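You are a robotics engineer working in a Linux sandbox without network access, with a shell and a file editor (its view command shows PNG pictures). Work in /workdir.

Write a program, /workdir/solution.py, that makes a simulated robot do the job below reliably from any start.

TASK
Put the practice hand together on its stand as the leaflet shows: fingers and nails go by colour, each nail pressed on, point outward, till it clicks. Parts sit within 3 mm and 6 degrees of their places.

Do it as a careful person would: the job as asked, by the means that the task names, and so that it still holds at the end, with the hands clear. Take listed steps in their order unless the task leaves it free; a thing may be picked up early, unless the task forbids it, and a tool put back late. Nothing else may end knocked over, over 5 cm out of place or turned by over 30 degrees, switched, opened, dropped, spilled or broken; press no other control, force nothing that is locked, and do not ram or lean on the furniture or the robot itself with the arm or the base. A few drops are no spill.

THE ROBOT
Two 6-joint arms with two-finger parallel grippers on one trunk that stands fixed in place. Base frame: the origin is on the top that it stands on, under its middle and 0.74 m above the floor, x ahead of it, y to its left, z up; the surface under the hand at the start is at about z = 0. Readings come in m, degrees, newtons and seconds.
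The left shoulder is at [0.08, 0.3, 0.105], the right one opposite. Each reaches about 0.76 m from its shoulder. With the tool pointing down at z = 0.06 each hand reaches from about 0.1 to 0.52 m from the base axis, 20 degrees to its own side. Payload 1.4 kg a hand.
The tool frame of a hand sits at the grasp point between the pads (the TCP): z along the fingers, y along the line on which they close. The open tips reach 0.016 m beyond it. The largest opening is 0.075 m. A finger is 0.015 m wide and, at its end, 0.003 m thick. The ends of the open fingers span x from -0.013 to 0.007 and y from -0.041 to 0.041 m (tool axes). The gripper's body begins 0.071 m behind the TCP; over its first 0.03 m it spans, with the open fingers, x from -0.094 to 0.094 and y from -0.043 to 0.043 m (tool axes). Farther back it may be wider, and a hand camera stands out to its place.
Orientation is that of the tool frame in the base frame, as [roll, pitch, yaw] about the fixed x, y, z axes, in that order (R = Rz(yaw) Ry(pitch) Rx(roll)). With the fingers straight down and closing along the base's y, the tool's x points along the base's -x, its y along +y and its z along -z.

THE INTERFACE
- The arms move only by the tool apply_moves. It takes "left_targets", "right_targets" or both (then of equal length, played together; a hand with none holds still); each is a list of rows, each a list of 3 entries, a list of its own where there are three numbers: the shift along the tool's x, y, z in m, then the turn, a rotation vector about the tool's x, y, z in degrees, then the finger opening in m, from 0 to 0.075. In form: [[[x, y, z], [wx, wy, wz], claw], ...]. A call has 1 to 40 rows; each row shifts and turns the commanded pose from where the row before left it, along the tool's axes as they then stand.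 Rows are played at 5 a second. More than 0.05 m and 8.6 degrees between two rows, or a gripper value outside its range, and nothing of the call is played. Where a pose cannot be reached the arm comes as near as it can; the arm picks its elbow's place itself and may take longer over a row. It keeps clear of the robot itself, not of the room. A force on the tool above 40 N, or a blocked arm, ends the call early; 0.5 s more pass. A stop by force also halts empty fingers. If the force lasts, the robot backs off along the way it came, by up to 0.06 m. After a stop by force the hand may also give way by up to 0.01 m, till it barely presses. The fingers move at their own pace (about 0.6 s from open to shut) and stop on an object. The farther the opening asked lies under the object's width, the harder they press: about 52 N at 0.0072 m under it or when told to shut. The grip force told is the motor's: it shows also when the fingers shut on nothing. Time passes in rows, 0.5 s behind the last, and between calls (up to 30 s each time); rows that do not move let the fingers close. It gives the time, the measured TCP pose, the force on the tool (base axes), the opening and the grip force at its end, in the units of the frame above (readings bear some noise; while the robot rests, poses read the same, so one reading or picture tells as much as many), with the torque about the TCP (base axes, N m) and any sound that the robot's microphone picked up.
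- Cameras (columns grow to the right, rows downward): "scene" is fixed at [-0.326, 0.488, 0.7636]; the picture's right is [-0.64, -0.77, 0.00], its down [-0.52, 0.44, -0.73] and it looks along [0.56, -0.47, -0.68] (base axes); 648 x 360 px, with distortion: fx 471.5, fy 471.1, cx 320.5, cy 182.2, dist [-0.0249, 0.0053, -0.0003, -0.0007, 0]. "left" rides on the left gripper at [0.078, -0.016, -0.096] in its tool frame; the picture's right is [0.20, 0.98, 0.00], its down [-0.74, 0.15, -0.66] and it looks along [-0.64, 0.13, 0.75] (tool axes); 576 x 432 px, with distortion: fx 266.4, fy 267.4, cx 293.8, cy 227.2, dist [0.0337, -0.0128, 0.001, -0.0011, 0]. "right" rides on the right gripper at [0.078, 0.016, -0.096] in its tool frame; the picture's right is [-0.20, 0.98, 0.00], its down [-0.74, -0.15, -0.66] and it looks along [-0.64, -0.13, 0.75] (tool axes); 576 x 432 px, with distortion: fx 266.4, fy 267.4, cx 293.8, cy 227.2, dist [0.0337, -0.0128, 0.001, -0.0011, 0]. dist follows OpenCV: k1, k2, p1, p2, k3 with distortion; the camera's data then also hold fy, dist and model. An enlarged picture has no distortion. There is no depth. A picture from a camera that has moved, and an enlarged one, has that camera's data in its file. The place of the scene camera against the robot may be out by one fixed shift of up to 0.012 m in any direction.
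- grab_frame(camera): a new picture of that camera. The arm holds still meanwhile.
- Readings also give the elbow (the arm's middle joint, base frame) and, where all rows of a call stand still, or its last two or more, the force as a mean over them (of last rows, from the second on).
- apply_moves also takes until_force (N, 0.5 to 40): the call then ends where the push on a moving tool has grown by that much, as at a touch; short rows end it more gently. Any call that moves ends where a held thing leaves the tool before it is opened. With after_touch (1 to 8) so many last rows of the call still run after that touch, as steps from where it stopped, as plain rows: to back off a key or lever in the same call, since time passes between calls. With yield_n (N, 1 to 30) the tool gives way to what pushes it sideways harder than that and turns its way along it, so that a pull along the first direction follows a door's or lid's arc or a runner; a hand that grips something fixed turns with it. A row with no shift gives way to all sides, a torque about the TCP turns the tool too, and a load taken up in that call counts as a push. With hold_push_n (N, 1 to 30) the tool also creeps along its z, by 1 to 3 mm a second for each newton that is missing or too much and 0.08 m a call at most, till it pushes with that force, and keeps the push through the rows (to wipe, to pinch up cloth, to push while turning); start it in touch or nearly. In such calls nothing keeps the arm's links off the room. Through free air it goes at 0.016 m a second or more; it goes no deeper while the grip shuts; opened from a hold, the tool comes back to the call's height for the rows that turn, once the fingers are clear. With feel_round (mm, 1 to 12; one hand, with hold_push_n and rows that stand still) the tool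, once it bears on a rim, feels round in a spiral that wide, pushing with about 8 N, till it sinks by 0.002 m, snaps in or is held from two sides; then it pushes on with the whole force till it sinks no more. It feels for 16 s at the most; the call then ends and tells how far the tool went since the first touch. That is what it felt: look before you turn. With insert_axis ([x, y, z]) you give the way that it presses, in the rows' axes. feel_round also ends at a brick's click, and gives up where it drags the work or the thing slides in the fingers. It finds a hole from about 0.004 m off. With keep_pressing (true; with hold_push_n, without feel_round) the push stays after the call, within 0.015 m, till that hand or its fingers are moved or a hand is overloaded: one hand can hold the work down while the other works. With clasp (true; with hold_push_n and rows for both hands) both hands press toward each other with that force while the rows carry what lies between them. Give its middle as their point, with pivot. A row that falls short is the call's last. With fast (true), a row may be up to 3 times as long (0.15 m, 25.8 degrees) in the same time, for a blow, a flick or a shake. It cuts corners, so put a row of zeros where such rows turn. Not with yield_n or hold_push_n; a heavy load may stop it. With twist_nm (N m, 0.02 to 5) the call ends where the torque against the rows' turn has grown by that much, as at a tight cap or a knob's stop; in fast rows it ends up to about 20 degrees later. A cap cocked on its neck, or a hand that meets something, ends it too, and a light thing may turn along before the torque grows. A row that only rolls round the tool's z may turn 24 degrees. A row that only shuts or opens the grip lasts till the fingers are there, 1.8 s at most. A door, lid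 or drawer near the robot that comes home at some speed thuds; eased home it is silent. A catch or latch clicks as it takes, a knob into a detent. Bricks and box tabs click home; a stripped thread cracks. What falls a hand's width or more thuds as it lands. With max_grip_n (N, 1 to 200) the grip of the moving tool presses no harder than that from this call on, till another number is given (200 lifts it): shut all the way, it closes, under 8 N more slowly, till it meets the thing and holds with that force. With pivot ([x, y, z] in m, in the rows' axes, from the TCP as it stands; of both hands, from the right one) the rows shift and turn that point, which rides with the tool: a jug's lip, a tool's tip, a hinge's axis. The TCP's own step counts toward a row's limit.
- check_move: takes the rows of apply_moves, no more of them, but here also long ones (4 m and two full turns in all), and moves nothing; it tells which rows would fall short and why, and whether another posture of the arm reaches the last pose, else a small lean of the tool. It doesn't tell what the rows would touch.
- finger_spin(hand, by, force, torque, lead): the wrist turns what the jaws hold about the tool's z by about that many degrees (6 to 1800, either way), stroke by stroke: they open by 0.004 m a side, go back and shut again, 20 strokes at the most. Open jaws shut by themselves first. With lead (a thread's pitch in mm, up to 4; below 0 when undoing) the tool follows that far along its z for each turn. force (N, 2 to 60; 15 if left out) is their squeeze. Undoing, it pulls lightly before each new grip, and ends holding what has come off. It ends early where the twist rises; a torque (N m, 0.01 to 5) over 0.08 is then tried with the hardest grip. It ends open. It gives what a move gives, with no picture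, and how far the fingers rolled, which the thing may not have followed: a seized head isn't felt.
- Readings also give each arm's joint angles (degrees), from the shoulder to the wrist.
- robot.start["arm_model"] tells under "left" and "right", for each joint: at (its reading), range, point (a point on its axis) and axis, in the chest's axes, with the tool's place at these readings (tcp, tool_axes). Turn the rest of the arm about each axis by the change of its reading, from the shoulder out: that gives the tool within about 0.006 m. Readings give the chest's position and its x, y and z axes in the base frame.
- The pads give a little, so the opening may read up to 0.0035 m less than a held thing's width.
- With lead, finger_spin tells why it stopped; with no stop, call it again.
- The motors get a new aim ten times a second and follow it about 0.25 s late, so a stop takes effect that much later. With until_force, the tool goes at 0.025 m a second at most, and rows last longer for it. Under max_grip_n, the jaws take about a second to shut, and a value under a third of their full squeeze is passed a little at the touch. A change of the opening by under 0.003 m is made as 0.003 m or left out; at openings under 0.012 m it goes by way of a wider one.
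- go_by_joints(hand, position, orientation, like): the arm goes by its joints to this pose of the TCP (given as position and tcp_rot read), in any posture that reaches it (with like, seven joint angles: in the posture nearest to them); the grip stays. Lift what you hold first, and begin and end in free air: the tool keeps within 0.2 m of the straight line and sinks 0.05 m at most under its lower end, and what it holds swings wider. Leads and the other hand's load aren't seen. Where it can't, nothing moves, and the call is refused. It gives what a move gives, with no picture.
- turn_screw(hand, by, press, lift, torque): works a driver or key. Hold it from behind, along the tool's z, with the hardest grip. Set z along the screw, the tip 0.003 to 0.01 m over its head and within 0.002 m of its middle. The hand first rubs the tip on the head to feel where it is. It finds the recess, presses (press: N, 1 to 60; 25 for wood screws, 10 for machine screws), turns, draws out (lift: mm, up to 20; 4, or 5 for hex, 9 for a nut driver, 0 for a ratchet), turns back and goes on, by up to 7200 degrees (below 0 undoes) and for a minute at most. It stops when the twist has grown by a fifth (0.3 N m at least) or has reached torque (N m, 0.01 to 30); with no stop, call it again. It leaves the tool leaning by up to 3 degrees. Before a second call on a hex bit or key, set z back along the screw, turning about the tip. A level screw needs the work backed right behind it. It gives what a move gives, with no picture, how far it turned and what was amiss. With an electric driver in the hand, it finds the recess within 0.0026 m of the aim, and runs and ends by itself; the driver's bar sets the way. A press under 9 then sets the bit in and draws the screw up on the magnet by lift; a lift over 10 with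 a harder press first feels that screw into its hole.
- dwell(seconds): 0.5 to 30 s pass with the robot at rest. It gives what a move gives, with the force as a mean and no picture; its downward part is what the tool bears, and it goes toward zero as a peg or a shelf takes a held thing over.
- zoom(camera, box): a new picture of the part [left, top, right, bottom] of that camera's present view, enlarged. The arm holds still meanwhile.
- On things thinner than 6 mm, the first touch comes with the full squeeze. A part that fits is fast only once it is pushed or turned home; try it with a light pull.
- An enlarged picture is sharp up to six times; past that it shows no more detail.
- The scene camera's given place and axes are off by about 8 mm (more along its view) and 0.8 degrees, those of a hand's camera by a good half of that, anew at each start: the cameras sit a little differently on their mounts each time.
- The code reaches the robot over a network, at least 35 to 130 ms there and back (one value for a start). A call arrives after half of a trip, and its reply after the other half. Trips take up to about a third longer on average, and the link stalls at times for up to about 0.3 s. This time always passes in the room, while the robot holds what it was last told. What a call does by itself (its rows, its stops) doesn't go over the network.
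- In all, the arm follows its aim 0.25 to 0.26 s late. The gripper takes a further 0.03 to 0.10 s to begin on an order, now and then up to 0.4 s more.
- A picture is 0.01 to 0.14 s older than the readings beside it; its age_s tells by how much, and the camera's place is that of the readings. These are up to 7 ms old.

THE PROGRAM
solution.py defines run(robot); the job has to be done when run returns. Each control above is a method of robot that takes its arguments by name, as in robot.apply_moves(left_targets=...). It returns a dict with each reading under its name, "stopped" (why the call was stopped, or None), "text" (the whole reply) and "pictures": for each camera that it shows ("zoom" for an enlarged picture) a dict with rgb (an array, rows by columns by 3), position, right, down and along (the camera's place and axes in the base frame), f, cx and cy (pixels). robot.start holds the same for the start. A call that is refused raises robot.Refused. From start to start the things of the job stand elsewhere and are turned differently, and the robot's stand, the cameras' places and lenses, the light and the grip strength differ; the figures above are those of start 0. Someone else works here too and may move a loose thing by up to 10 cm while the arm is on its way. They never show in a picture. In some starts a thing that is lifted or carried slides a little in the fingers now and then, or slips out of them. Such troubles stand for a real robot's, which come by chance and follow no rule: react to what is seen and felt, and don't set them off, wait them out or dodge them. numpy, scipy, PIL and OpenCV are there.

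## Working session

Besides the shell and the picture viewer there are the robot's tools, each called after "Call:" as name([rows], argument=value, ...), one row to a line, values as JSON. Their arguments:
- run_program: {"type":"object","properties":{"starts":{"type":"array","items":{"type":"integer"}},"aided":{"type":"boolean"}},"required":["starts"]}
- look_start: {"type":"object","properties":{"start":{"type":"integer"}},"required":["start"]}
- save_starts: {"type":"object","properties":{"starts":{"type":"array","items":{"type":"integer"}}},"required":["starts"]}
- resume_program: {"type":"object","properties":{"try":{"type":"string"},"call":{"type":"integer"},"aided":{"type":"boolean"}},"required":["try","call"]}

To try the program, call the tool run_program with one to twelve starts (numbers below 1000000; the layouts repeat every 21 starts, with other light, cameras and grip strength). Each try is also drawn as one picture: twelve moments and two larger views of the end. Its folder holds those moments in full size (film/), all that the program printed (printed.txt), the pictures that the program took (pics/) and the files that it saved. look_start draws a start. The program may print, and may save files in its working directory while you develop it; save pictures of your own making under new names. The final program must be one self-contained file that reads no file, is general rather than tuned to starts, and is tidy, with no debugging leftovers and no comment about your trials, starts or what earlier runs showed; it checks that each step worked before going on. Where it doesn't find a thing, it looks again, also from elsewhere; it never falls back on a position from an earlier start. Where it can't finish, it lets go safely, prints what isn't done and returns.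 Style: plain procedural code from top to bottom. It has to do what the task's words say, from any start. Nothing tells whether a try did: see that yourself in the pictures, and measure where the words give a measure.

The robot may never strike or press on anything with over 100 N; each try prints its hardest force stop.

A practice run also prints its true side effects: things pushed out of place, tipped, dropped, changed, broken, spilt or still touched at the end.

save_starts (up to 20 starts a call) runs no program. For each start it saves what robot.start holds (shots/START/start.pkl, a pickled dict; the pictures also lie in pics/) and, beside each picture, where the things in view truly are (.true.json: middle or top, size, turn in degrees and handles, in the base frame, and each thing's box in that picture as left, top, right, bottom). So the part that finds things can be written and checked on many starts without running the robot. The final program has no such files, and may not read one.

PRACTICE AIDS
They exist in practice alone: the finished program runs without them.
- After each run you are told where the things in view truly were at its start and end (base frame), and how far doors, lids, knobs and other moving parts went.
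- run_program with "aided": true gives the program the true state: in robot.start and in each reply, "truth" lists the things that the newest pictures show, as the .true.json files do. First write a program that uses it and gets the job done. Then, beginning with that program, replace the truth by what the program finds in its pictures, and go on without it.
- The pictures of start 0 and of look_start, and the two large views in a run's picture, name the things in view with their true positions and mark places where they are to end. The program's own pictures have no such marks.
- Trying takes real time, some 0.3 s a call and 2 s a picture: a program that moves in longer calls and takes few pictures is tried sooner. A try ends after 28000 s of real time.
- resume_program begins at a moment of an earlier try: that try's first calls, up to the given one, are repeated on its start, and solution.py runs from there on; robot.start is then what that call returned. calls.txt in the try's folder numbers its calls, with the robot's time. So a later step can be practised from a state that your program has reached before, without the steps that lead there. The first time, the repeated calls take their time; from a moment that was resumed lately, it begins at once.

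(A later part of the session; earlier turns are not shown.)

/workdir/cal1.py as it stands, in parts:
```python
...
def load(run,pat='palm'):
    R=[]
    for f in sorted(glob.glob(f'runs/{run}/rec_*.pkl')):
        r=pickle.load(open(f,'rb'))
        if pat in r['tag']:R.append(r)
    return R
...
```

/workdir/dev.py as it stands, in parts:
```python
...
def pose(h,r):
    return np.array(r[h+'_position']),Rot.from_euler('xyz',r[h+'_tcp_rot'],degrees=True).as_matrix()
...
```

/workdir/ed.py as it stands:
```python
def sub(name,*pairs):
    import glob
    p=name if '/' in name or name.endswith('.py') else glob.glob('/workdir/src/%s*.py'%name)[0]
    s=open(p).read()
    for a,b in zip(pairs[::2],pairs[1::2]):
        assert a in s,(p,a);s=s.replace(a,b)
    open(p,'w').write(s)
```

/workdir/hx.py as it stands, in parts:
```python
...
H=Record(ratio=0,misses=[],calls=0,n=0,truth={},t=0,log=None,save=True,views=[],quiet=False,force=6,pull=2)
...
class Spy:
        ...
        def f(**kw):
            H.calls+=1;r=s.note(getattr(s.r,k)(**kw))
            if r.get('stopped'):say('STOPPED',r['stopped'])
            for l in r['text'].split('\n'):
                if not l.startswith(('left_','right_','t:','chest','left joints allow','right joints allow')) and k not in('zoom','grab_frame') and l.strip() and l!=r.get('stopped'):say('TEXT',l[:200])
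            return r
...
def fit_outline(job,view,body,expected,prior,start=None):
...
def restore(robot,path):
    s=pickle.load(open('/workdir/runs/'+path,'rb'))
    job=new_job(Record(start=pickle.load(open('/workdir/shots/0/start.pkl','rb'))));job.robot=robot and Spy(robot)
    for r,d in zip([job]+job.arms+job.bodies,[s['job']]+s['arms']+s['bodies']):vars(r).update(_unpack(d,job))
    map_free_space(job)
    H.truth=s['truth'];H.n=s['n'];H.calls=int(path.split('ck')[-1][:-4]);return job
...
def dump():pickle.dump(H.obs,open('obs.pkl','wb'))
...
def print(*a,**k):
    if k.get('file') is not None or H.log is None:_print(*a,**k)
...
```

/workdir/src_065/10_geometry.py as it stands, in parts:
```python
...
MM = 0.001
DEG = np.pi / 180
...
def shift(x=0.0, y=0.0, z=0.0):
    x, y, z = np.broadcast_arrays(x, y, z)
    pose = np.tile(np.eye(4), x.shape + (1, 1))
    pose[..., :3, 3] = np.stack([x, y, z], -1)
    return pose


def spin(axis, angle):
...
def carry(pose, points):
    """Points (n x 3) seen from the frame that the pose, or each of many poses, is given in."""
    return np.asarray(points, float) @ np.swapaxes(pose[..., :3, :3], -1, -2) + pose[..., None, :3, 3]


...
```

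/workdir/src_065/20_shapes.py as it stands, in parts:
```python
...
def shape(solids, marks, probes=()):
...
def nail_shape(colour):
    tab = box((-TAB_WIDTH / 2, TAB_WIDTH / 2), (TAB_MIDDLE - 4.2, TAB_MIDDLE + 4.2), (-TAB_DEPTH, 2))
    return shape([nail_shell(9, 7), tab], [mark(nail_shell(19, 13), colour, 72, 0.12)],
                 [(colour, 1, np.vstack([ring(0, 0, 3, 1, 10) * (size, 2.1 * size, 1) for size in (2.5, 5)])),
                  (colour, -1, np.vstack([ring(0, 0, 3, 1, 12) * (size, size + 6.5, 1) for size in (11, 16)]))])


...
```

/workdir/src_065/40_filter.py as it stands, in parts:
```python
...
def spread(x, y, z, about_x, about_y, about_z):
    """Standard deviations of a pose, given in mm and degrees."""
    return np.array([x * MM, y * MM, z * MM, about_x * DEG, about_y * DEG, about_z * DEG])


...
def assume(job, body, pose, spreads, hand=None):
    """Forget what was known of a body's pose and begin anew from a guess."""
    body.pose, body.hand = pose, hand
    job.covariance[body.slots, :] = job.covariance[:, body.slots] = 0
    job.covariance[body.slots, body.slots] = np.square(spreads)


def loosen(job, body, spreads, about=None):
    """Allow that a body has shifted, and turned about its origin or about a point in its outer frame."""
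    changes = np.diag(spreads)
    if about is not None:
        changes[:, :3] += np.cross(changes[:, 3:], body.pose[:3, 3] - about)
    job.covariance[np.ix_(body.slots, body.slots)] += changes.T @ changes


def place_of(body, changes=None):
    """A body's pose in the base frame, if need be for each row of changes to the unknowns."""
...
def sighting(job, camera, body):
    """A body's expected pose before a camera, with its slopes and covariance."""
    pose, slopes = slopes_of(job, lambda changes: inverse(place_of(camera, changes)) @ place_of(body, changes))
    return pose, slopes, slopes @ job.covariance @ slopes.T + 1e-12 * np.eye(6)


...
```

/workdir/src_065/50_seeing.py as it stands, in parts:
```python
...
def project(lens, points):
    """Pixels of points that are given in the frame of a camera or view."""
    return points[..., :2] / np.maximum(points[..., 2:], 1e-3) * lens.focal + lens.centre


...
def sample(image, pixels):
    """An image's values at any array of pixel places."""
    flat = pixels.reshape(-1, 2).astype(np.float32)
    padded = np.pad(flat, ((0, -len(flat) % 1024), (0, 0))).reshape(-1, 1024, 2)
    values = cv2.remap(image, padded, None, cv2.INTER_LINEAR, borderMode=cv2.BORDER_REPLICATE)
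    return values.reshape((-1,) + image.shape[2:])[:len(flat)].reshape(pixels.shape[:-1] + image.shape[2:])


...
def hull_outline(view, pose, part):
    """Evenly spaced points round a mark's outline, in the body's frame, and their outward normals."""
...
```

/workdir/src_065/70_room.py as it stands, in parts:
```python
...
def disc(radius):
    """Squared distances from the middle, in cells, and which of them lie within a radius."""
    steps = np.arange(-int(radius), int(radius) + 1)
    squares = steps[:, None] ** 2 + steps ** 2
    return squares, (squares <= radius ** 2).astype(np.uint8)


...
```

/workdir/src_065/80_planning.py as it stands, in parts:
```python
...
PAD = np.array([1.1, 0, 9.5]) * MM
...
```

View /workdir/v/b.png

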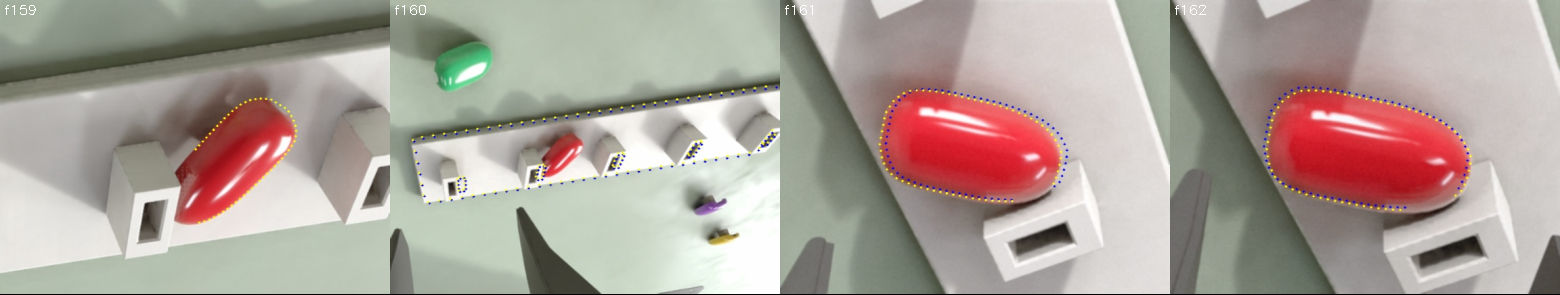

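```bash
cd /workdir && grep -n -A22 "def holder_shape" src/20_shapes.py; grep -n -A32 "def nail_shape" src/20_shapes.py; sed -n 1,60p src/20_shapes.py; sed -n 1,125p src/70_room.py
```

```text
83:def holder_shape():
84-    plate = box((-110, 110), (-22, 22), (0, HOLDER_TOP))
85-    places = [(x, TAB_MIDDLE, 0) for x in range(-88, 89, 44)]
86-    posts = [box((-4.5, 4.5), (-7.5, 7.5), (HOLDER_TOP, POST_TOP)) + place for place in places]
87-    slots = [mark(box((-1.95, 1.95), (-4.75, 4.75), (POST_TOP,)) + place, "dark", 10, 0.5) for place in places]
88-    return shape([plate] + posts, [mark(plate, "bright", 80, 0.6)] + slots,
89-                 [("bright", 1, border(104, 16, HOLDER_TOP)), ("table", 1, np.vstack([border(117, 29, 2), border(126, 38, 2)]))])
90-
91-
92-def leaflet_shape():
93-    """A card that leans back on a foot, with its print toward -y."""
94-    card = [(x, y, z) for x in (-210, 210) for y, z in ((-96.5, 0), (96.5, 0), (54.5, 261.5), (58, 265))]
95-
96-    def printed(panels, points):
97-        flat = (np.c_[np.ones(len(points)), points[:, :2]] @ PANELS[list(panels)]).reshape(-1, 2)
98-        return carry(shift(0, -96.5) @ spin(X, 60 * DEG), np.pad(flat, ((0, 0), (0, 1))))
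99-
100-    return shape([card], [mark(printed([k], border(1, 1, 0)), "dark", 24, 1.5) for k in range(6)],
101-                 [("dark", 1, printed((0, 4, 5), border(0.85, 0.85, 0, (-0.9, 0.9)))),
102-                  ("dark", -1, printed(range(6), border(1.2, 1.15, 0, (-0.6, 0.6))))])
103-
104-
105-def trunk_shape():
172:def nail_shape(colour):
173-    tab = box((-TAB_WIDTH / 2, TAB_WIDTH / 2), (TAB_MIDDLE - 4.2, TAB_MIDDLE + 4.2), (-TAB_DEPTH, 2))
174-    return shape([nail_shell(9, 7), tab], [mark(nail_shell(19, 13), colour, 72, 0.12)],
175-                 [(colour, 1, np.vstack([ring(0, 0, 3, 1, 10) * (size, 2.1 * size, 1) for size in (2.5, 5)])),
176-                  (colour, -1, np.vstack([ring(0, 0, 3, 1, 12) * (size, size + 6.5, 1) for size in (11, 16)]))])
177-
178-
179-def seat_on_stand():
180-    return shift(PIN_MIDDLE[X] * MM, PIN_MIDDLE[Y] * MM, PLATE_TOP * MM)
181-
182-
183-def seat_on_palm(colour):
184-    x, y, angle = SOCKETS[colour]
185-    return shift(x * MM, y * MM) @ spin(Z, angle * DEG)
186-
187-
188-def seat_on_finger(colour):
189-    return shift(0, (SLOT_PLACES[colour] - TAB_MIDDLE) * MM, BED_TOP * MM)
190-
191-
192-# A jaw's outline in the tool frame, as x, distance from its inner face, and z: down the outer
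193-# edge on the camera's side, round the tip, and back up the slanted edge.
194-JAW_OUTLINE = np.array([(7.77, 15.38, -34), (7.48, 10.52, -22), (7.24, 7.13, -13.25), (6.93, 5.52, -3),
195-                        (7.07, 2.33, 13.96), (6, 0, 14.47), (-5.2, -0.19, 13.74), (-26.9, 0.54, -11),
196-                        (-48.35, 2.11, -35)])
197-JAW_SLICES = ((14.3, -5, 2.3), (-3, -20, 5.5), (-13, -29, 7.2), (-34, -48, 15.4), (-71, -80, 24))
198-JAW_FRONT = 7.2
199-TIP = np.array([0, 0, 15.5]) * MM
200-WIDE_OPEN = 0.075
201-HOUSING = box((-94, 6), (-43, 43), (-130, -71))
202-GRIPPER_POINTS = np.vstack([box(np.linspace(-94, 6, 7), np.linspace(-45, 45, 7), (-71,)),
203-                            box((-94, -69, -44, -19, 6), (-45, -22, 0, 22, 45), (-105,)),
204-                            box((30, 55), (-20, 0, 20), (-110,)), box((68, 91), (-34, -17, 0, 17, 34), (-82,)),

# ---------------------------------------------------------------- shapes
# Sizes in this section are in mm. A shape has solids, for sight lines and clearance; marks, which
# are convex outlines that show in a picture as a step of a known tone; and probes, which are groups
# of points at which a sort of surface has to show (1) or must not show (-1).

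COLOURS = ("red", "yellow", "green", "blue", "purple")
TONES = {"red": (2, -1, -1), "yellow": (1, 1, -2), "green": (-3, 2, 1), "blue": (-1, 0, 1),
         "purple": (1, -2, 1), "skin": (3, -1, -2), "dark": (-1, -1, -1), "bright": (1, 1, 1)}

PLATE_TOP = 12
PIN_TOP = 29
HOLDER_TOP = 5
POST_TOP = 20
PIN_MIDDLE = (8.5, -40.0)
HOLES = (-19.1, 19.1)
PALM_TOP = 21.1
WRIST_WIDTH = 47.9
DOTS = {"red": (-33.14, -1.46, 20.35), "yellow": (-26.42, 42.51, 20.1), "green": (-8.06, 47.89, 21.9),
        "blue": (10.03, 45.22, 21.9), "purple": (26.14, 35.76, 20.65)}
SOCKETS = {"red": (-45.2, 4.97, 62.2), "yellow": (-31.77, 55.55, 22.2), "green": (-9.13, 61.6, 4.5),
           "blue": (13.03, 58.64, -12.8), "purple": (33.43, 47.48, -32.0)}
PALM_PINCHES = ((0, -62, 0, 45), (-21.4, 62.5, 13, 14), (2.3, 64, -4, 14), (24.7, 56.5, -22, 14),
                (-40.5, 53, 12, 5), (40.3, 45, -18, 4), (-50, -0.5, 52, 5), (-43.5, 14.5, 62, 6))
SOCKET_RADIUS = 6.9
SOCKET_MOUTH = 9.6
SLOT_PLACES = {"red": 46.0, "yellow": 66.1, "green": 75.3, "blue": 68.25, "purple": 52.0}
FINGER_WIDTHS = {"red": 17.8, "yellow": 17.3, "green": 17.3, "blue": 17.15, "purple": 16.4}
BED_TOP = 9.15
NAIL_TOP = 6.3
TAB_MIDDLE = -3.5
TAB_DEPTH = 5.8
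TAB_WIDTH = 3
# The leaflet's panels: the middle of each, and its half sides.
PANELS = np.array([[(-134.3, 191.3), (41.6, -8.4), (13.1, 38.8)], [(-0.4, 188.1), (39, -7.7), (12.4, 36.4)],
                   [(133.7, 191), (42.3, -8.3), (12.8, 39.1)], [(-134.4, 58.8), (41.9, -8.3), (12.9, 38.9)],
                   [(-0.3, 71.1), (47.8, -9.2), (15.2, 45.3)], [(134, 64.5), (44.4, 0), (0, 52.3)]])


def mark(corners, sort, count, noise=0.1, keep=None):
    return Record(corners=np.asarray(corners, float) * MM, sort=sort, tone=unit(np.array(TONES[sort], float)),
                  count=count, noise=noise * MM, keep=keep)


def border(half_x, half_y, z, shares=(-0.85, -0.3, 0.3, 0.85)):
    """Points along the sides of a level rectangle."""
    shares = np.array(shares)
    return np.vstack([box(half_x * shares, (-half_y, half_y), (z,)), box((-half_x, half_x), half_y * shares, (z,))])


def shape(solids, marks, probes=()):
    parts = [np.asarray(part, float) * MM for part in solids]
    corners = np.vstack(parts)
    size = length(np.ptp(corners, axis=0))
    filled = np.vstack([start + share * (part - start) for part in parts for start in part[::max(len(part) // 6, 1)]
                        for share in (0.25, 0.5, 0.75, 1)])
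    filled = filled[np.argsort(filled[:, Z], kind="stable")]
    spaced = np.unique(np.round(filled / (size / 9)), axis=0, return_index=True)[1]
    probes = [Record(sort=sort, sign=sign, points=np.asarray(points, float) * MM) for sort, sign, points in probes]
    return Record(solids=[solid(part) for part in solids], parts=parts, marks=marks, probes=probes,


# ---------------------------------------------------------------- room to move

MAP_CORNER = np.array([-0.3, -0.9])
MAP_SIZE = np.array([1.3, 1.7])
FINE, COARSE = 2 * MM, 10 * MM
TRAVEL_GAP = 0.018
UNKNOWN_HEIGHT = 0.27
WALL_HEIGHT = 0.8


def cells_of(points, cell):
    """The map cells under points, as a pair of index arrays."""
    index = ((points[..., :2] - MAP_CORNER) / cell).astype(np.int32)
    return tuple(np.clip(index[..., axis], 0, round(MAP_SIZE[axis] / cell) - 1) for axis in (X, Y))


def map_points(cell):
    """The middles of all map cells, on the table."""
    xs, ys = (MAP_CORNER[axis] + (np.arange(round(MAP_SIZE[axis] / cell)) + 0.5) * cell for axis in (X, Y))
    return np.stack(np.broadcast_arrays(xs[:, None], ys, 0.0), -1)


def disc(radius):
    """Squared distances from the middle, in cells, and which of them lie within a radius."""
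    steps = np.arange(-int(radius), int(radius) + 1)
    squares = steps[:, None] ** 2 + steps ** 2
    return squares, (squares <= radius ** 2).astype(np.uint8)


def height_map(job, ignored):
    """How high the known things stand over each fine cell."""
    points = map_points(FINE)
    heights = np.zeros(points.shape[:2], np.float32)
    for body in job.bodies:
        if body.shape is None or body.pose is None or body.hand or any(body is other for other in ignored):
            continue
        for faces, corners in zip(body.shape.solids, body.shape.parts):
            rows, columns = cells_of(carry(body.pose, corners), FINE)
            patch = np.s_[rows.min():rows.max() + 1, columns.min():columns.max() + 1]
            planes = faces @ inverse(body.pose)
            levels = -(points[patch] @ planes[:, :3].T + planes[:, 3]) / (planes[:, Z] + 1e-9)
            top, bottom = levels[..., planes[:, Z] > -1e-9].min(-1), levels[..., planes[:, Z] <= -1e-9].max(-1)
            heights[patch] = np.maximum(heights[patch], np.where(top >= bottom, top, 0))
    return heights


def survey_room(job, ignored=()):
    """Height maps that the jaws, the gripper's body and the middles of the links have to stay above.

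    The wary ones keep more distance from tall things.
    """
    unseen = np.select([job.walled, job.known], [WALL_HEIGHT, 0], UNKNOWN_HEIGHT).astype(np.float32)
    heights = np.maximum(height_map(job, ignored), unseen)
    step = round(COARSE / FINE)
    squares, reach = disc(LINK_RADIUS / COARSE)
    bulge = np.sqrt(np.maximum(LINK_RADIUS ** 2 - squares * COARSE ** 2, 0))
    jaws = cv2.dilate(heights, disc(1)[1])
    room = Record(heights=heights, jaws=np.where(jaws > 0, jaws, -3 * MM), body=[], links=[])
    for level in (heights, np.maximum(heights, cv2.dilate(heights * (heights > 0.04), disc(0.02 / FINE)[1]))):
        room.body.append(cv2.dilate(level, disc(4)[1]) + 3 * MM)
        coarse = level.reshape(len(level) // step, step, -1, step).max((1, 3))
        room.links.append(grey_dilation(coarse, footprint=reach, structure=bulge))
    return room


def arm_balls(arm, q):
    """Middles of balls that cover an arm at read joint angles, and its tool's pose.

    Of the balls, the first three lie next to the shoulder and the last three cover the gripper.
    """
    shoulder, elbow, _, neck, tool = true_links(arm, q)
    balls = [carry(shoulder, [(0, 0, z) for z in np.linspace(0, UPPER_ARM, 7)]),
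             carry(elbow, [(x, 0, FOREARM[1]) for x in np.linspace(0.03, FOREARM[0], 5)]),
             carry(neck, [(-0.03, 0, 0.03), (0, 0, 0.045), (0, 0, 0), (0.04, 0, 0)]),
             carry(tool, [(-0.06, 0, -0.08), (0.07, 0, -0.095), (-0.02, 0, -0.045)])]
    return np.concatenate(balls, -2), tool


def clearance(room, arm, q, opening, cargo=None, wide=False):
    """How far an arm at read joint angles (n x 6) stays from things and itself: plainly, and warily (2 x n).

    Cargo is points in the tool frame. With wide, the jaws keep as far away as the gripper's body.
    """
    balls, tool = arm_balls(arm, q)
    jaws = jaw_points(opening) if cargo is None else np.vstack([jaw_points(opening), cargo])
    tests = [(balls[:, 3:-3], room.links, COARSE), (carry(tool, GRIPPER_POINTS), room.body, FINE),
             (carry(tool, jaws), room.body if wide else [room.jaws] * 2, FINE)]
    tests = [(points[..., Z], maps, cells_of(points, cell)) for points, maps, cell in tests]
    gaps = np.min([[(levels - heights[cells]).min(-1) for heights in maps] for levels, maps, cells in tests], 0)
    from_upper_arm = length(balls[:, -3:, None] - balls[:, None, :5]).min((1, 2)) - 1.8 * LINK_RADIUS
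    from_other_shoulder = length((balls - arm.foot * (1, -1, 1))[..., :2]).min(-1) - 2.7 * LINK_RADIUS
    return np.minimum(gaps, np.minimum(from_upper_arm, from_other_shoulder))


def other_arm(job, arm):
    return next(each for each in job.arms if each is not arm)


def gap_to_arm(arm, q, balls):
    """How far an arm at read joint angles (n x 6) stays from the balls of another."""
    return length(arm_balls(arm, q)[0][:, :, None] - balls[..., None, :, :]).min((1, 2)) - 2.6 * LINK_RADIUS


def travel_gaps(job, room, arm, q):
    """How far an arm at read joint angles (n x 6) stays from things and from the other arm (2 x n)."""
    other = other_arm(job, arm)
    apart = gap_to_arm(arm, q, arm_balls(other, other.q)[0])
    cargo = None if arm.load is None else carry(arm.load.pose, arm.load.shape.points)
    return np.minimum(apart, clearance(room, arm, q, max(arm.opening, arm.grip), cargo, True))


def plan_travel(job, arm, goal):
    """Read joint angles to sweep through, so as to reach a goal without touching anything; or None."""
    room, ends = survey_room(job), np.array([arm.q, goal])
    end_tips, end_gaps = links(arm.base, ends)[-1][:, :3, 3], travel_gaps(job, room, arm, ends)

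    def open_way(start, end):
        """The gap may shrink toward the two ends of the whole way, as far as it is small there."""
        q = np.linspace(start, end, int(np.abs(end - start).max() / (1.5 * DEG)) + 3)
        away = length(links(arm.base, q)[-1][:, None, :3, 3] - end_tips)
        gaps = np.array([np.where(away < 0.08, end_gaps[0], np.maximum(end_gaps[0], 0)),
                         np.where((away < 0.08) & (end_gaps[1] < end_gaps[0]), -1, end_gaps[1])])
        needed = np.minimum((gaps + 0.15 * away).min(-1) - 2 * MM, TRAVEL_GAP)
```

View /workdir/runs/069_start550/f160.jpg

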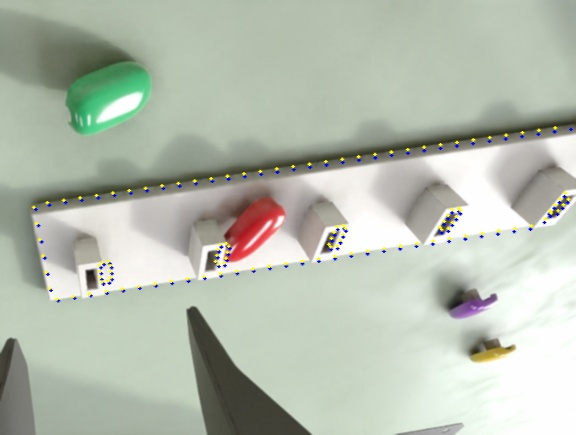

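```bash
cd /workdir && python3 - <<'E'
from ed import sub
sub('20','range(-88, 89, 44)','range(-92, 93, 46)')
E
grep -n "failures" src/*.py | cut -c1-200; grep -a -h "before" runs/06[39]*/log.txt runs/05[7-9]*/log.txt runs/060*/log.txt | awk '{print $NF}' | sort -n | uniq -c | tr '\n' ';'; echo; grep -a "before" runs/069*/log.txt | awk '$NF>=3' | sed 's/  */ /g' | cut -c10-140; cat runs/069_start551/pics/$(ls runs/069_start551/pics | grep zoom.json | sed -n 50p) | tr -d ' \n' | cut -c1-700; echo; ls runs/069_start551/pics/*zoom.png | wc -l; grep -c zoom runs/069_start551/calls.txt; grep -n -A28 "^def strain" src/80_planning.py
```

```text
src/80_planning.py:67:                   for failure in arm.failures)
src/86_helping.py:143:    near = 0.635 - 0.01 * sum(len(arm.failures) for arm in job.arms)
src/86_helping.py:189:    doubtful = best.merit < 1.2 + len(best.arm.failures) / 2
src/90_job.py:21:                 load=None, width=0.0, gape=opening, misses=0, tried=None, failures=[])
src/95_run.py:86:        arm.failures = []
src/95_run.py:103:                arm.failures += [] if arm.tried is None else [arm.tried]
     46 0;    152 1;     52 2;     24 3;      5 4;      3 5;      2 6;      1 10;
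start550/log.txt:[1492] before [-1.5 1.8 5.5 0. 1.3 -0. ] TRUE off [-3.3 -0.3 6.8 2. ] tilt 3
start550/log.txt:[1514] before [-0.1 1.6 5.8 0. -0. 0.1] TRUE off [ 0.3 2.4 6.8 -0. ] tilt 3
start551/log.txt:[640] before [ 0. 0.1 4.9 -0.1 1. -0.4] TRUE off [-0.1 -0.2 6.8 -1. ] tilt 5
start553/log.txt:[980] before [-1. 0.5 5.2 -0.2 1. 0.2] TRUE off [-0.1 -0.2 6.8 3. ] tilt 4
start553/log.txt:[1406] before [ 0.6 0.4 5.9 0.7 -0.5 -0.5] TRUE off [ 0.4 0.8 6.8 -1. ] tilt 3
start554/log.txt:[1040] before [ 0.4 0.4 5.7 0.6 -0.9 -0. ] TRUE off [-1. 0.4 6.8 1. ] tilt 4
start556/log.txt:[582] before [ 0.5 0.5 5.7 -0.4 0.5 0.4] TRUE off [ 0.2 0.3 6.8 -1. ] tilt 3
start559/log.txt:[1050] before [ 0. 0.4 5.4 0.3 -1.2 0.6] TRUE off [-0.7 0.4 6.8 1. ] tilt 3
start561/log.txt:[1535] before [-0.5 0.2 5.1 0.3 1.2 0.2] TRUE off [ 0.5 0.8 5.8 -2. ] tilt 4
start562/log.txt:[886] before [-0.3 -0.5 5.5 0.3 0.2 0.2] TRUE off [-0.2 -2. 6.8 1. ] tilt 3
start562/log.txt:[919] before [-0.8 0.9 5.4 0.5 -0.1 0.2] TRUE off [-0.7 0.7 6.8 -0. ] tilt 4
start562/log.txt:[1045] before [ 0.1 0.4 5.6 0.3 0.2 -0.2] TRUE off [-0.4 0.4 7.8 1. ] tilt 3
{"position":[0.1515,0.2041,0.2447],"right":[0.7373,0.3455,-0.5805],"down":[0.6691,-0.2555,0.6978],"along":[0.0927,-0.9029,-0.4197],"f":1483.5,"cx":48.6,"cy":939.7,"age_s":0.025}

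304
304
53:def strain(room, arm, body, tools, reserve=0.0, shut=False):
54-    """What it costs an arm to work on a part at tool poses: endless where it is out of reach or blocked.
55-
56-    It costs more near poses at which the arm has had a setback.
57-    """
58-    flat, handling = tools.reshape(-1, 4, 4), HANDLING[body.kind]
59-    q = readings_for(arm, np.stack([flat, raised(flat, handling.rise)]))
60-    spare = joint_room(q).min(0) + reserve
61-    gaps, opening = np.full((2, len(flat)), -1.0), arm.gape if arm.load is body else opening_for(handling.width)
62-    for index in np.array_split(np.flatnonzero(spare > 0), len(flat) // 4000 + 1):
63-        gaps[:, index] = clearance(room, arm, q[0, index], 0.0 if shut else opening) + reserve / DEG * MM
64-    costs = np.exp(-np.abs(spare) / (3 * DEG)) + 0.5 * np.exp(-np.abs(gaps[0]) / (1.5 * MM)) + (gaps[1] < 0)
65-    costs += 0.3 * ((np.arcsin(flat[:, Z, X]) - 8 * DEG) / (40 * DEG)) ** 4
66-    setbacks = sum(np.exp(-(length(flat[:, :3, 3] - failure[:3, 3]) / 0.03) ** 2 - ((flat - failure)[:, :3, :3] ** 2).sum((1, 2)) / 0.2)
67-                   for failure in arm.failures)
68-    costs += setbacks * np.maximum(setbacks, 1)
69-    return np.where(gaps[0] > 0, costs, np.inf).reshape(tools.shape[:-2])
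70-
71-
72-def seat_of(body):
73-    return place_of(body.parent) @ body.seat
74-
75-
76-def seats_for(body):
77-    """The seat on the parent, also rolled a little either way, and what each roll costs."""
78-    handling, shares = HANDLING[body.kind], np.linspace(-1, 1, 5)
79-    key = shift(*handling.key)
80-    return body.seat @ key @ spin(Y, shares * handling.roll) @ inverse(key), 1.2 * shares ** 2
81-
```

```bash
cd /workdir && cat > g3.py <<'E'
"collect the nail fits of a run with their raw pictures"
import glob,pickle,json,cv2,numpy as np,sys
out=[]
for d in sorted(glob.glob('runs/%s_start*'%sys.argv[1])):
    obs=[o for o in pickle.load(open(d+'/obs.pkl','rb')) if o['kind']=='nail']
    fs=sorted(glob.glob(d+'/pics/*_zoom.png'),key=lambda f:int(f.split('/')[-1].split('_')[0]))
    th=np.array([cv2.resize((cv2.imread(f)/255.)**.75,(16,12),interpolation=cv2.INTER_AREA).ravel() for f in fs])
    for o in obs:
        im=cv2.imread(d+'/f%03d.jpg'%o['n'])
        if im is None:continue
        e=np.abs(th-cv2.resize(im/255.,(16,12),interpolation=cv2.INTER_AREA).ravel()).mean(1);k=e.argmin()
        if e[k]>.02:continue
        j=json.load(open(fs[k][:-3]+'json'));o.update(pic=fs[k],f=j['f'],c=(j['cx'],j['cy']),run=d);out.append(o)
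    print(d,len(obs),len(out),flush=True)
pickle.dump(out,open('v/nails%s.pkl'%sys.argv[1],'wb'))
E
time python3 g3.py 069 | tail -3
cat > g4.py <<'E'
from hx import *
O=[o for o in pickle.load(open('v/nails069.pkl','rb')) if o['held']]
print(len(O))
sh=nail_shape('red');rows=[]
for o in O:
    im=cv2.GaussianBlur(cv2.imread(o['pic'])[:,:,::-1].astype(np.float32)/255,(0,0),.7)
    v=Record(focal=o['f'],centre=np.array(o['c']),image=im)
    P,N=hull_outline(v,o['seen'],sh.marks[0]);px=project(v,carry(o['seen'],P));s=o['f']/o['seen'][2,3]*MM
    w=im.min(2);k=int(2.5*s)|1;top=cv2.morphologyEx(w,cv2.MORPH_TOPHAT,np.ones((k,k),np.uint8))
    g=cv2.dilate(((top>.3)&(w>.7)).astype(np.float32),np.ones((int(s)|1,)*2,np.uint8))
    rows.append((sample(g,px)>.5).sum())
rows=np.array(rows);print(np.bincount(rows))
idx=np.flatnonzero(rows>=4);idx=idx[np.linspace(0,len(idx)-1,30).astype(int)];T=[]
for i in idx:
    o=O[i];im=cv2.imread(o['pic']);v=Record(focal=o['f'],centre=np.array(o['c']));c=project(v,o['seen'][:3,3]).astype(int)
    im=cv2.copyMakeBorder(im,200,200,200,200,0)[c[1]+30:c[1]+370,c[0]+60:c[0]+340];im=cv2.resize(im,(196,238));cv2.putText(im,'%d %d'%(i,rows[i]),(2,14),0,.45,(255,255,0));T.append(im)
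cv2.imwrite('v/a.png',np.vstack([np.hstack(T[k:k+8]) for k in (0,8,16)]))
E
python3 g4.py
```

```text
runs/069_start560 86 849
runs/069_start561 83 929
runs/069_start562 95 1021
425
[359   7  11   6   6   7  11  11   1   1   2   0   1   1   0   1]
real	0m43.717s
user	0m38.176s
sys	0m2.463s
```

View /workdir/v/a.png

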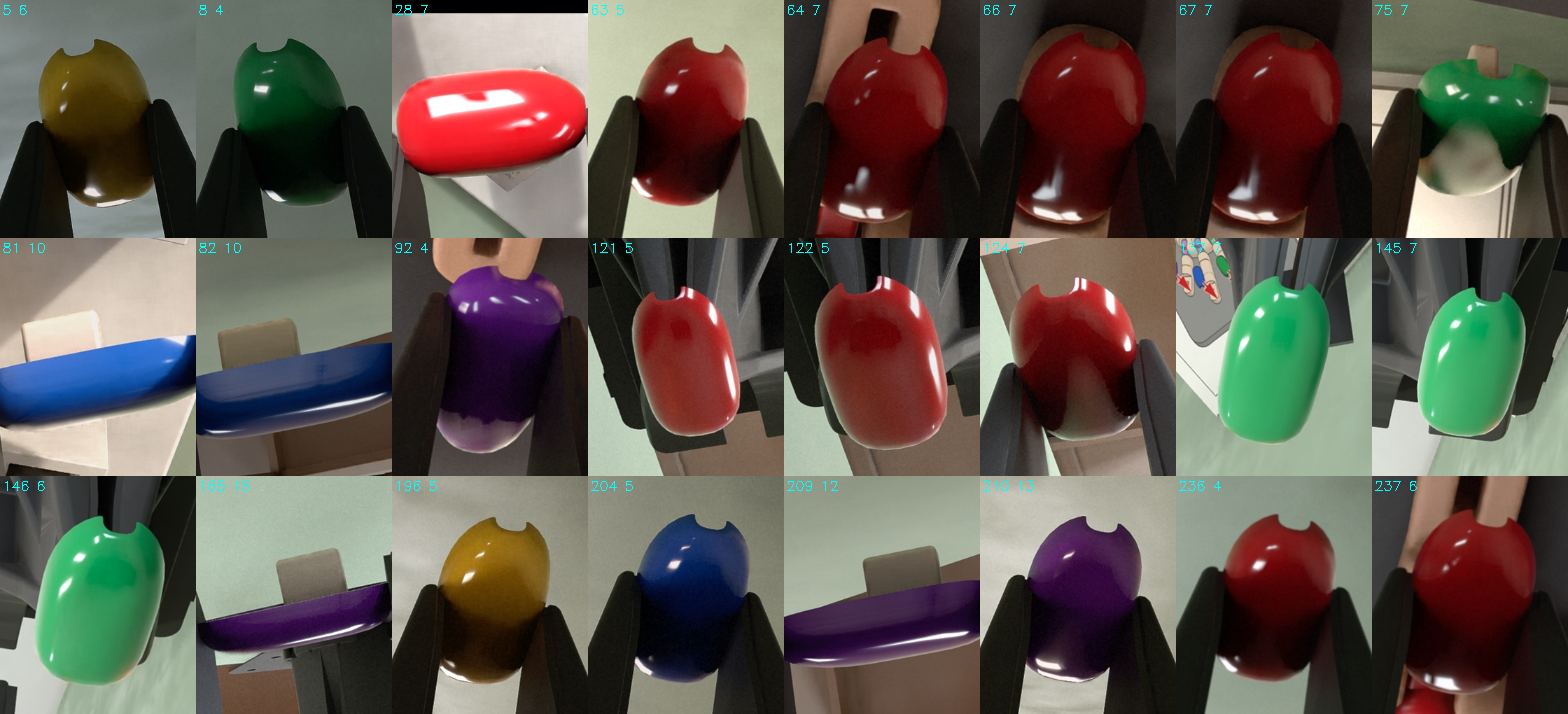

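```bash
cd /workdir && cat > g5.py <<'E'
from hx import *
import hx
H.quiet=True
O=[o for o in pickle.load(open('v/nails069.pkl','rb')) if o['held'] and o['load']==o['name']]
def dull(view,body,pose,lift=.1,floor=.5,grow=.5,big=2.5):
    scale=view.focal/pose[Z,3]*MM;white=view.image.min(2)
    k=np.ones((int(big*scale)|1,)*2,np.uint8)
    glare=(white>np.maximum(cv2.dilate(cv2.erode(white,k),k,iterations=2)+lift,floor)).astype(np.uint8)
    glare=cv2.GaussianBlur(cv2.dilate(glare,disc(grow/2*scale)[1]).astype(np.float32),(0,0),1)[...,None]
    colour=np.median(sample(view.image,project(view,carry(pose,body.shape.probes[0].points))),0)
    return Record(**{**vars(view),'image':view.image+glare*(colour-view.image)})
variants={'old':None,'a':dict(),'b':dict(grow=.9),'c':dict(lift=.05,floor=.35),'d':dict(big=3.5,lift=.07,floor=.4)}
R=[];run=None;keep=[]
for i,o in enumerate(O):
    if o['run']!=run:
        run=o['run'];job=restore(None,sorted(glob.glob(run+'/ck*.pkl'),key=lambda f:int(f.split('ck')[-1][:-4]))[-1][5:])
        for b in job.things:b.pose=None
    arm=job.arms[o['side']=='right'];body=next(b for b in job.nails if b.name==o['name'])
    held=arm.camera.pose@o['seen']
    if abs(held[Y,X])<.97 or held[Z,Z]>-.4:continue
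    arm.q,arm.play,arm.opening=o['q'],o['play'],.014
    true=np.degrees(np.arccos(o['true'][2,2]))
    im=cv2.GaussianBlur(cv2.imread(o['pic'])[:,:,::-1].astype(np.float32)/255,(0,0),.7)
    view=Record(camera=arm.camera,image=im,focal=o['f'],centre=np.array(o['c']),size=np.array(im.shape[1::-1]),pose=place_of(arm.camera))
    row=[i,true]
    for name,kw in variants.items():
        for turn in (-2,2):
            assume(job,body,shift(*PAD)@spin(Y,turn*DEG)@shift(*-PAD)@held,spread(.2,.2,.2,.4,.4,.4),arm);loosen(job,body,spread(.8,.05,.8,.6,3,.3),PAD)
            e,_,p=sighting(job,arm.camera,body)
            f=fit_outline(job,view if kw is None else dull(view,body,e,**kw),body,e,p)
            row+=[np.degrees(np.arccos((view.pose@f.pose)[2,2]))-true,f.match] if f else [np.nan]*2
    body.pose=body.hand=None;R.append(row)
R=np.array(R);np.save('v/R.npy',R)
for k,name in enumerate(variants):
    e=R[:,[2+4*k,4+4*k]].ravel();m=R[:,[3+4*k,5+4*k]].ravel();e=e[np.isfinite(e)]
    print(name,len(e),'mean %.2f rms %.2f'%(e.mean(),np.sqrt((e**2).mean())),'>2,3,4:',[(np.abs(e)>t).sum() for t in (2,3,4)],'match %.3f'%np.nanmean(m))
bad=R[np.nanmax(np.abs(R[:,2::2]),1)>3.3]
for r in bad:print(int(r[0]),O[int(r[0])]['run'][-3:],O[int(r[0])]['n'],'%.0f'%r[1],r[2::2])
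E
time python3 g5.py
```

```text
old 676 mean 0.37 rms 2.57 >2,3,4: [np.int64(221), np.int64(128), np.int64(75)] match 0.788
a 676 mean 0.42 rms 2.50 >2,3,4: [np.int64(194), np.int64(120), np.int64(68)] match 0.784
b 676 mean 0.47 rms 2.53 >2,3,4: [np.int64(202), np.int64(123), np.int64(70)] match 0.767
c 676 mean 0.42 rms 2.40 >2,3,4: [np.int64(177), np.int64(108), np.int64(63)] match 0.771
d 676 mean 0.41 rms 2.44 >2,3,4: [np.int64(191), np.int64(116), np.int64(68)] match 0.776
7 549 135 5 [-3.3 -3.6 -3.3 -3.6 -3.3 -3.6 -3.1 -3.5 -3.3 -3.6]
13 549 159 3 [1.9 3.9 1.9 3.9 1.9 3.9 1.8 2.9 1.9 3.9]
15 549 161 4 [3.  4.5 3.  4.5 3.  4.5 3.4 4.  3.  4.5]
16 549 162 4 [3.1 4.2 3.1 4.2 3.1 4.2 3.1 4.2 3.1 4.2]
17 549 163 4 [2.8 3.8 2.8 3.8 2.8 3.8 3.  3.6 2.8 3.8]
18 549 174 24 [-4.8 -7.  -4.8 -7.  -4.8 -7.1 -5.  -7.3 -4.9 -7.2]
19 549 175 26 [-6.4 -8.1 -6.4 -8.1 -6.3 -8.1 -6.4 -8.1 -6.4 -8.1]
23 549 187 1 [0.7 3.3 0.7 3.3 0.7 3.3 0.7 3.  0.7 3.3]
25 549 189 1 [3.2 3.6 3.2 3.6 3.2 3.6 3.2 3.6 3.2 3.6]
26 549 190 1 [2.7 3.4 2.7 3.4 2.7 3.4 2.6 3.3 2.7 3.4]
27 549 191 1 [3.8 4.2 3.8 4.2 3.8 4.2 3.8 4.2 3.8 4.2]
36 550 234 24 [-2.  -4.2 -2.  -4.3 -2.  -4.5 -2.  -4.5 -2.1 -4.3]
44 550 256 1 [3.  3.3 3.  3.3 3.  3.3 3.  3.3 3.  3.5]
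45 550 257 0 [3.  3.9 3.  3.9 3.  3.9 1.8 2.7 3.  3.9]
46 550 258 1 [2.7 3.9 2.7 3.9 2.7 3.9 2.7 3.9 2.8 4. ]
47 550 264 24 [-7.9 -9.3 -7.9 -9.4 -7.9 -9.4 -8.  -9.5 -7.9 -9.4]
48 550 265 29 [-8.  -9.4 -8.1 -9.6 -8.  -9.5 -8.  -9.6 -8.1 -9.6]
52 550 280 24 [-7.4 -9.  -7.3 -9.  -7.3 -9.  -7.2 -8.9 -7.2 -8.8]
53 550 281 28 [ -9.  -11.   -9.1 -11.1  -9.1 -11.   -9.9 -11.6  -9.1 -10.9]
64 551 116 2 [5.9 6.3 0.9 1.5 0.7 1.3 0.8 1.1 0.9 1.1]
65 551 119 6 [-3.3 -3.4 -0.1 -0.4  0.6  0.1  0.2 -0.2  0.  -0.3]
68 551 127 24 [-4.6 -7.4 -4.6 -7.4 -4.6 -7.4 -5.4 -7.9 -5.  -7.5]
69 551 128 27 [-10.1 -11.8 -10.2 -11.9 -10.2 -12.  -10.2 -11.9 -10.1 -12. ]
75 551 150 1 [0.1 0.1 2.9 1.7 3.4 2.2 2.7 1.8 3.1 2.1]
80 551 166 3 [6.5 7.  1.7 1.9 0.8 1.  1.4 1.6 1.5 1.7]
88 551 191 1 [2.3 3.4 1.1 3.2 0.9 2.4 1.2 2.8 1.5 2.9]
92 551 204 0 [2.1 2.3 1.9 3.7 2.4 3.  2.  1.8 1.9 1.8]
93 551 207 1 [4.5 5.3 4.4 5.3 4.3 5.2 3.  4.1 2.7 3.9]
94 551 208 1 [6.  7.2 5.4 6.  5.  5.8 5.4 5.9 5.2 5.8]
97 552 150 1 [2.9 2.6 3.3 3.  3.4 3.  3.9 3.4 3.5 3.2]
98 552 151 1 [2.4 1.8 3.2 2.6 3.8 3.1 3.7 3.2 3.5 3. ]
99 552 152 1 [3.6 4.1 3.5 3.8 3.3 3.6 3.3 3.6 3.4 3.6]
100 552 153 2 [4.  4.1 4.1 4.2 4.1 4.1 4.1 4.1 4.1 4.1]
101 552 154 2 [3.7 4.3 3.8 4.4 3.8 4.2 3.7 3.9 3.8 4. ]
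102 552 164 25 [3.5 0.6 3.5 0.6 3.5 0.6 3.5 0.4 3.5 0.6]
103 552 165 23 [5.2 3.3 5.5 3.2 5.4 3.2 5.5 3.  5.6 3.2]
107 552 180 24 [4.3 4.6 4.4 4.7 4.4 4.7 4.4 4.7 4.4 4.7]
117 552 219 1 [5.2 5.5 5.3 5.5 5.2 5.4 4.9 5.1 5.2 5.4]
118 552 220 2 [4.2 4.5 4.2 4.5 4.2 4.5 2.9 4.1 4.  4.5]
121 553 144 88 [-6.6 -6.5 -6.8 -6.8 -6.8 -6.7 -6.6 -6.6 -6.7 -6.7]
127 553 154 6 [-3.  -3.2 -2.9 -3.2 -3.  -3.3 -0.5 -0.9 -0.5 -3.3]
128 553 155 7 [-3.2 -3.5 -3.2 -3.5 -3.2 -3.5 -0.5 -3.5 -3.  -3.4]
131 553 170 1 [4.7 4.9 4.8 4.9 4.7 4.9 4.6 4.8 4.7 4.9]
139 553 207 95 [3.4 3.5 3.4 3.6 3.4 3.6 3.2 3.3 3.3 3.4]
179 553 318 1 [5.2 5.4 4.8 4.9 4.3 5.  4.4 4.9 4.7 5. ]
180 553 319 1 [4.3 4.5 4.1 4.4 4.3 4.5 2.  4.2 4.3 4.5]
181 553 320 1 [ 4.1  6.4 -0.2  5.8  4.1  6.1 -0.1  5.7  0.   5.9]
191 554 144 0 [2.9 5.6 2.9 3.8 2.8 5.7 2.8 5.8 2.8 5.9]
212 555 156 24 [-1.6 -4.  -1.6 -4.  -1.6 -4.  -1.6 -4.  -1.6 -4. ]
213 555 157 26 [4.2 2.5 4.1 2.5 4.2 2.6 4.1 2.6 4.2 2.5]
240 556 135 2 [-1.5  1.4 -1.5  6.5 -1.4  5.4 -0.4  4.8 -0.4  5. ]
241 556 141 25 [3.7 3.9 3.7 3.9 3.7 3.9 3.7 3.9 3.8 3.9]
247 556 155 2 [6.1 8.4 7.3 8.7 7.8 9.1 6.  6.6 5.6 6.7]
248 556 156 3 [5.3 7.1 6.3 7.5 6.9 7.8 5.1 5.5 3.8 5.7]
249 556 157 3 [7.  6.2 8.3 6.2 9.2 6.2 6.2 7.8 6.4 7.9]
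250 556 158 3 [5.4 7.4 6.7 7.8 6.6 8.  3.9 4.9 4.1 5. ]
251 556 164 24 [-6.4 -8.6 -6.4 -8.6 -6.4 -8.6 -6.6 -8.8 -6.6 -8.8]
252 556 165 26 [-5.2 -7.7 -5.5 -7.9 -5.5 -7.8 -5.4 -7.8 -5.4 -7.9]
265 556 211 0 [0.2 0.7 0.4 0.  0.7 0.1 1.1 3.7 0.8 0.3]
266 556 213 1 [2.2 2.4 2.2 2.4 2.2 2.6 2.3 1.9 2.2 4.2]
285 559 178 24 [4.8 2.5 4.8 2.5 4.8 2.5 4.8 2.5 4.8 2.5]
286 559 179 23 [4.8 2.6 4.8 2.6 4.8 2.6 4.5 2.2 4.8 2.6]
306 560 145 0 [3.6 4.  3.6 3.9 3.6 4.  1.3 2.7 3.6 4.2]
307 560 146 0 [3.6 4.1 3.6 4.  3.6 4.1 2.1 2.2 0.4 5. ]
308 560 147 0 [3.4 3.7 3.4 3.7 3.4 3.7 0.8 3.2 3.4 3.8]
309 560 148 0 [3.6 4.  3.5 4.  3.6 4.  1.8 2.6 1.7 6.6]
310 560 149 0 [3.5 3.9 3.5 3.9 3.5 3.9 3.5 3.9 3.4 3.8]
329 560 214 24 [3.3 3.6 3.3 3.6 3.4 3.7 3.3 3.7 3.3 3.7]
339 561 172 25 [-3.3 -3.9 -1.7 -2.1 -0.3 -0.7 -1.7 -2.7 -0.9 -1.8]
346 561 194 0 [3.6 3.9 3.6 3.9 3.6 3.9 3.6 4.  3.6 3.9]
367 562 162 1 [4.6 6.3 4.7 6.3 4.7 6.3 4.7 6.3 4.7 6.2]
371 562 170 5 [-3.8 -3.5 -3.8 -3.5 -3.8 -3.5 -3.7 -3.4 -3.8 -3.5]
372 562 171 6 [-5.1 -5.  -5.1 -5.  -5.1 -5.  -5.  -4.9 -5.2 -4.9]
399 562 265 99 [-6.4 -6.9 -6.6 -7.1 -6.5 -7.  -6.6 -7.2 -6.8 -7.2]
400 562 266 24 [-3.1 -4.1 -3.1 -4.1 -3.1 -4.1 -3.3 -4.3 -3.2 -4.2]/workdir/g5.py:37: RuntimeWarning: All-NaN slice encountered
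  bad=R[np.nanmax(np.abs(R[:,2::2]),1)>3.3]

real	3m12.444s
user	3m10.183s
sys	0m0.850s
```

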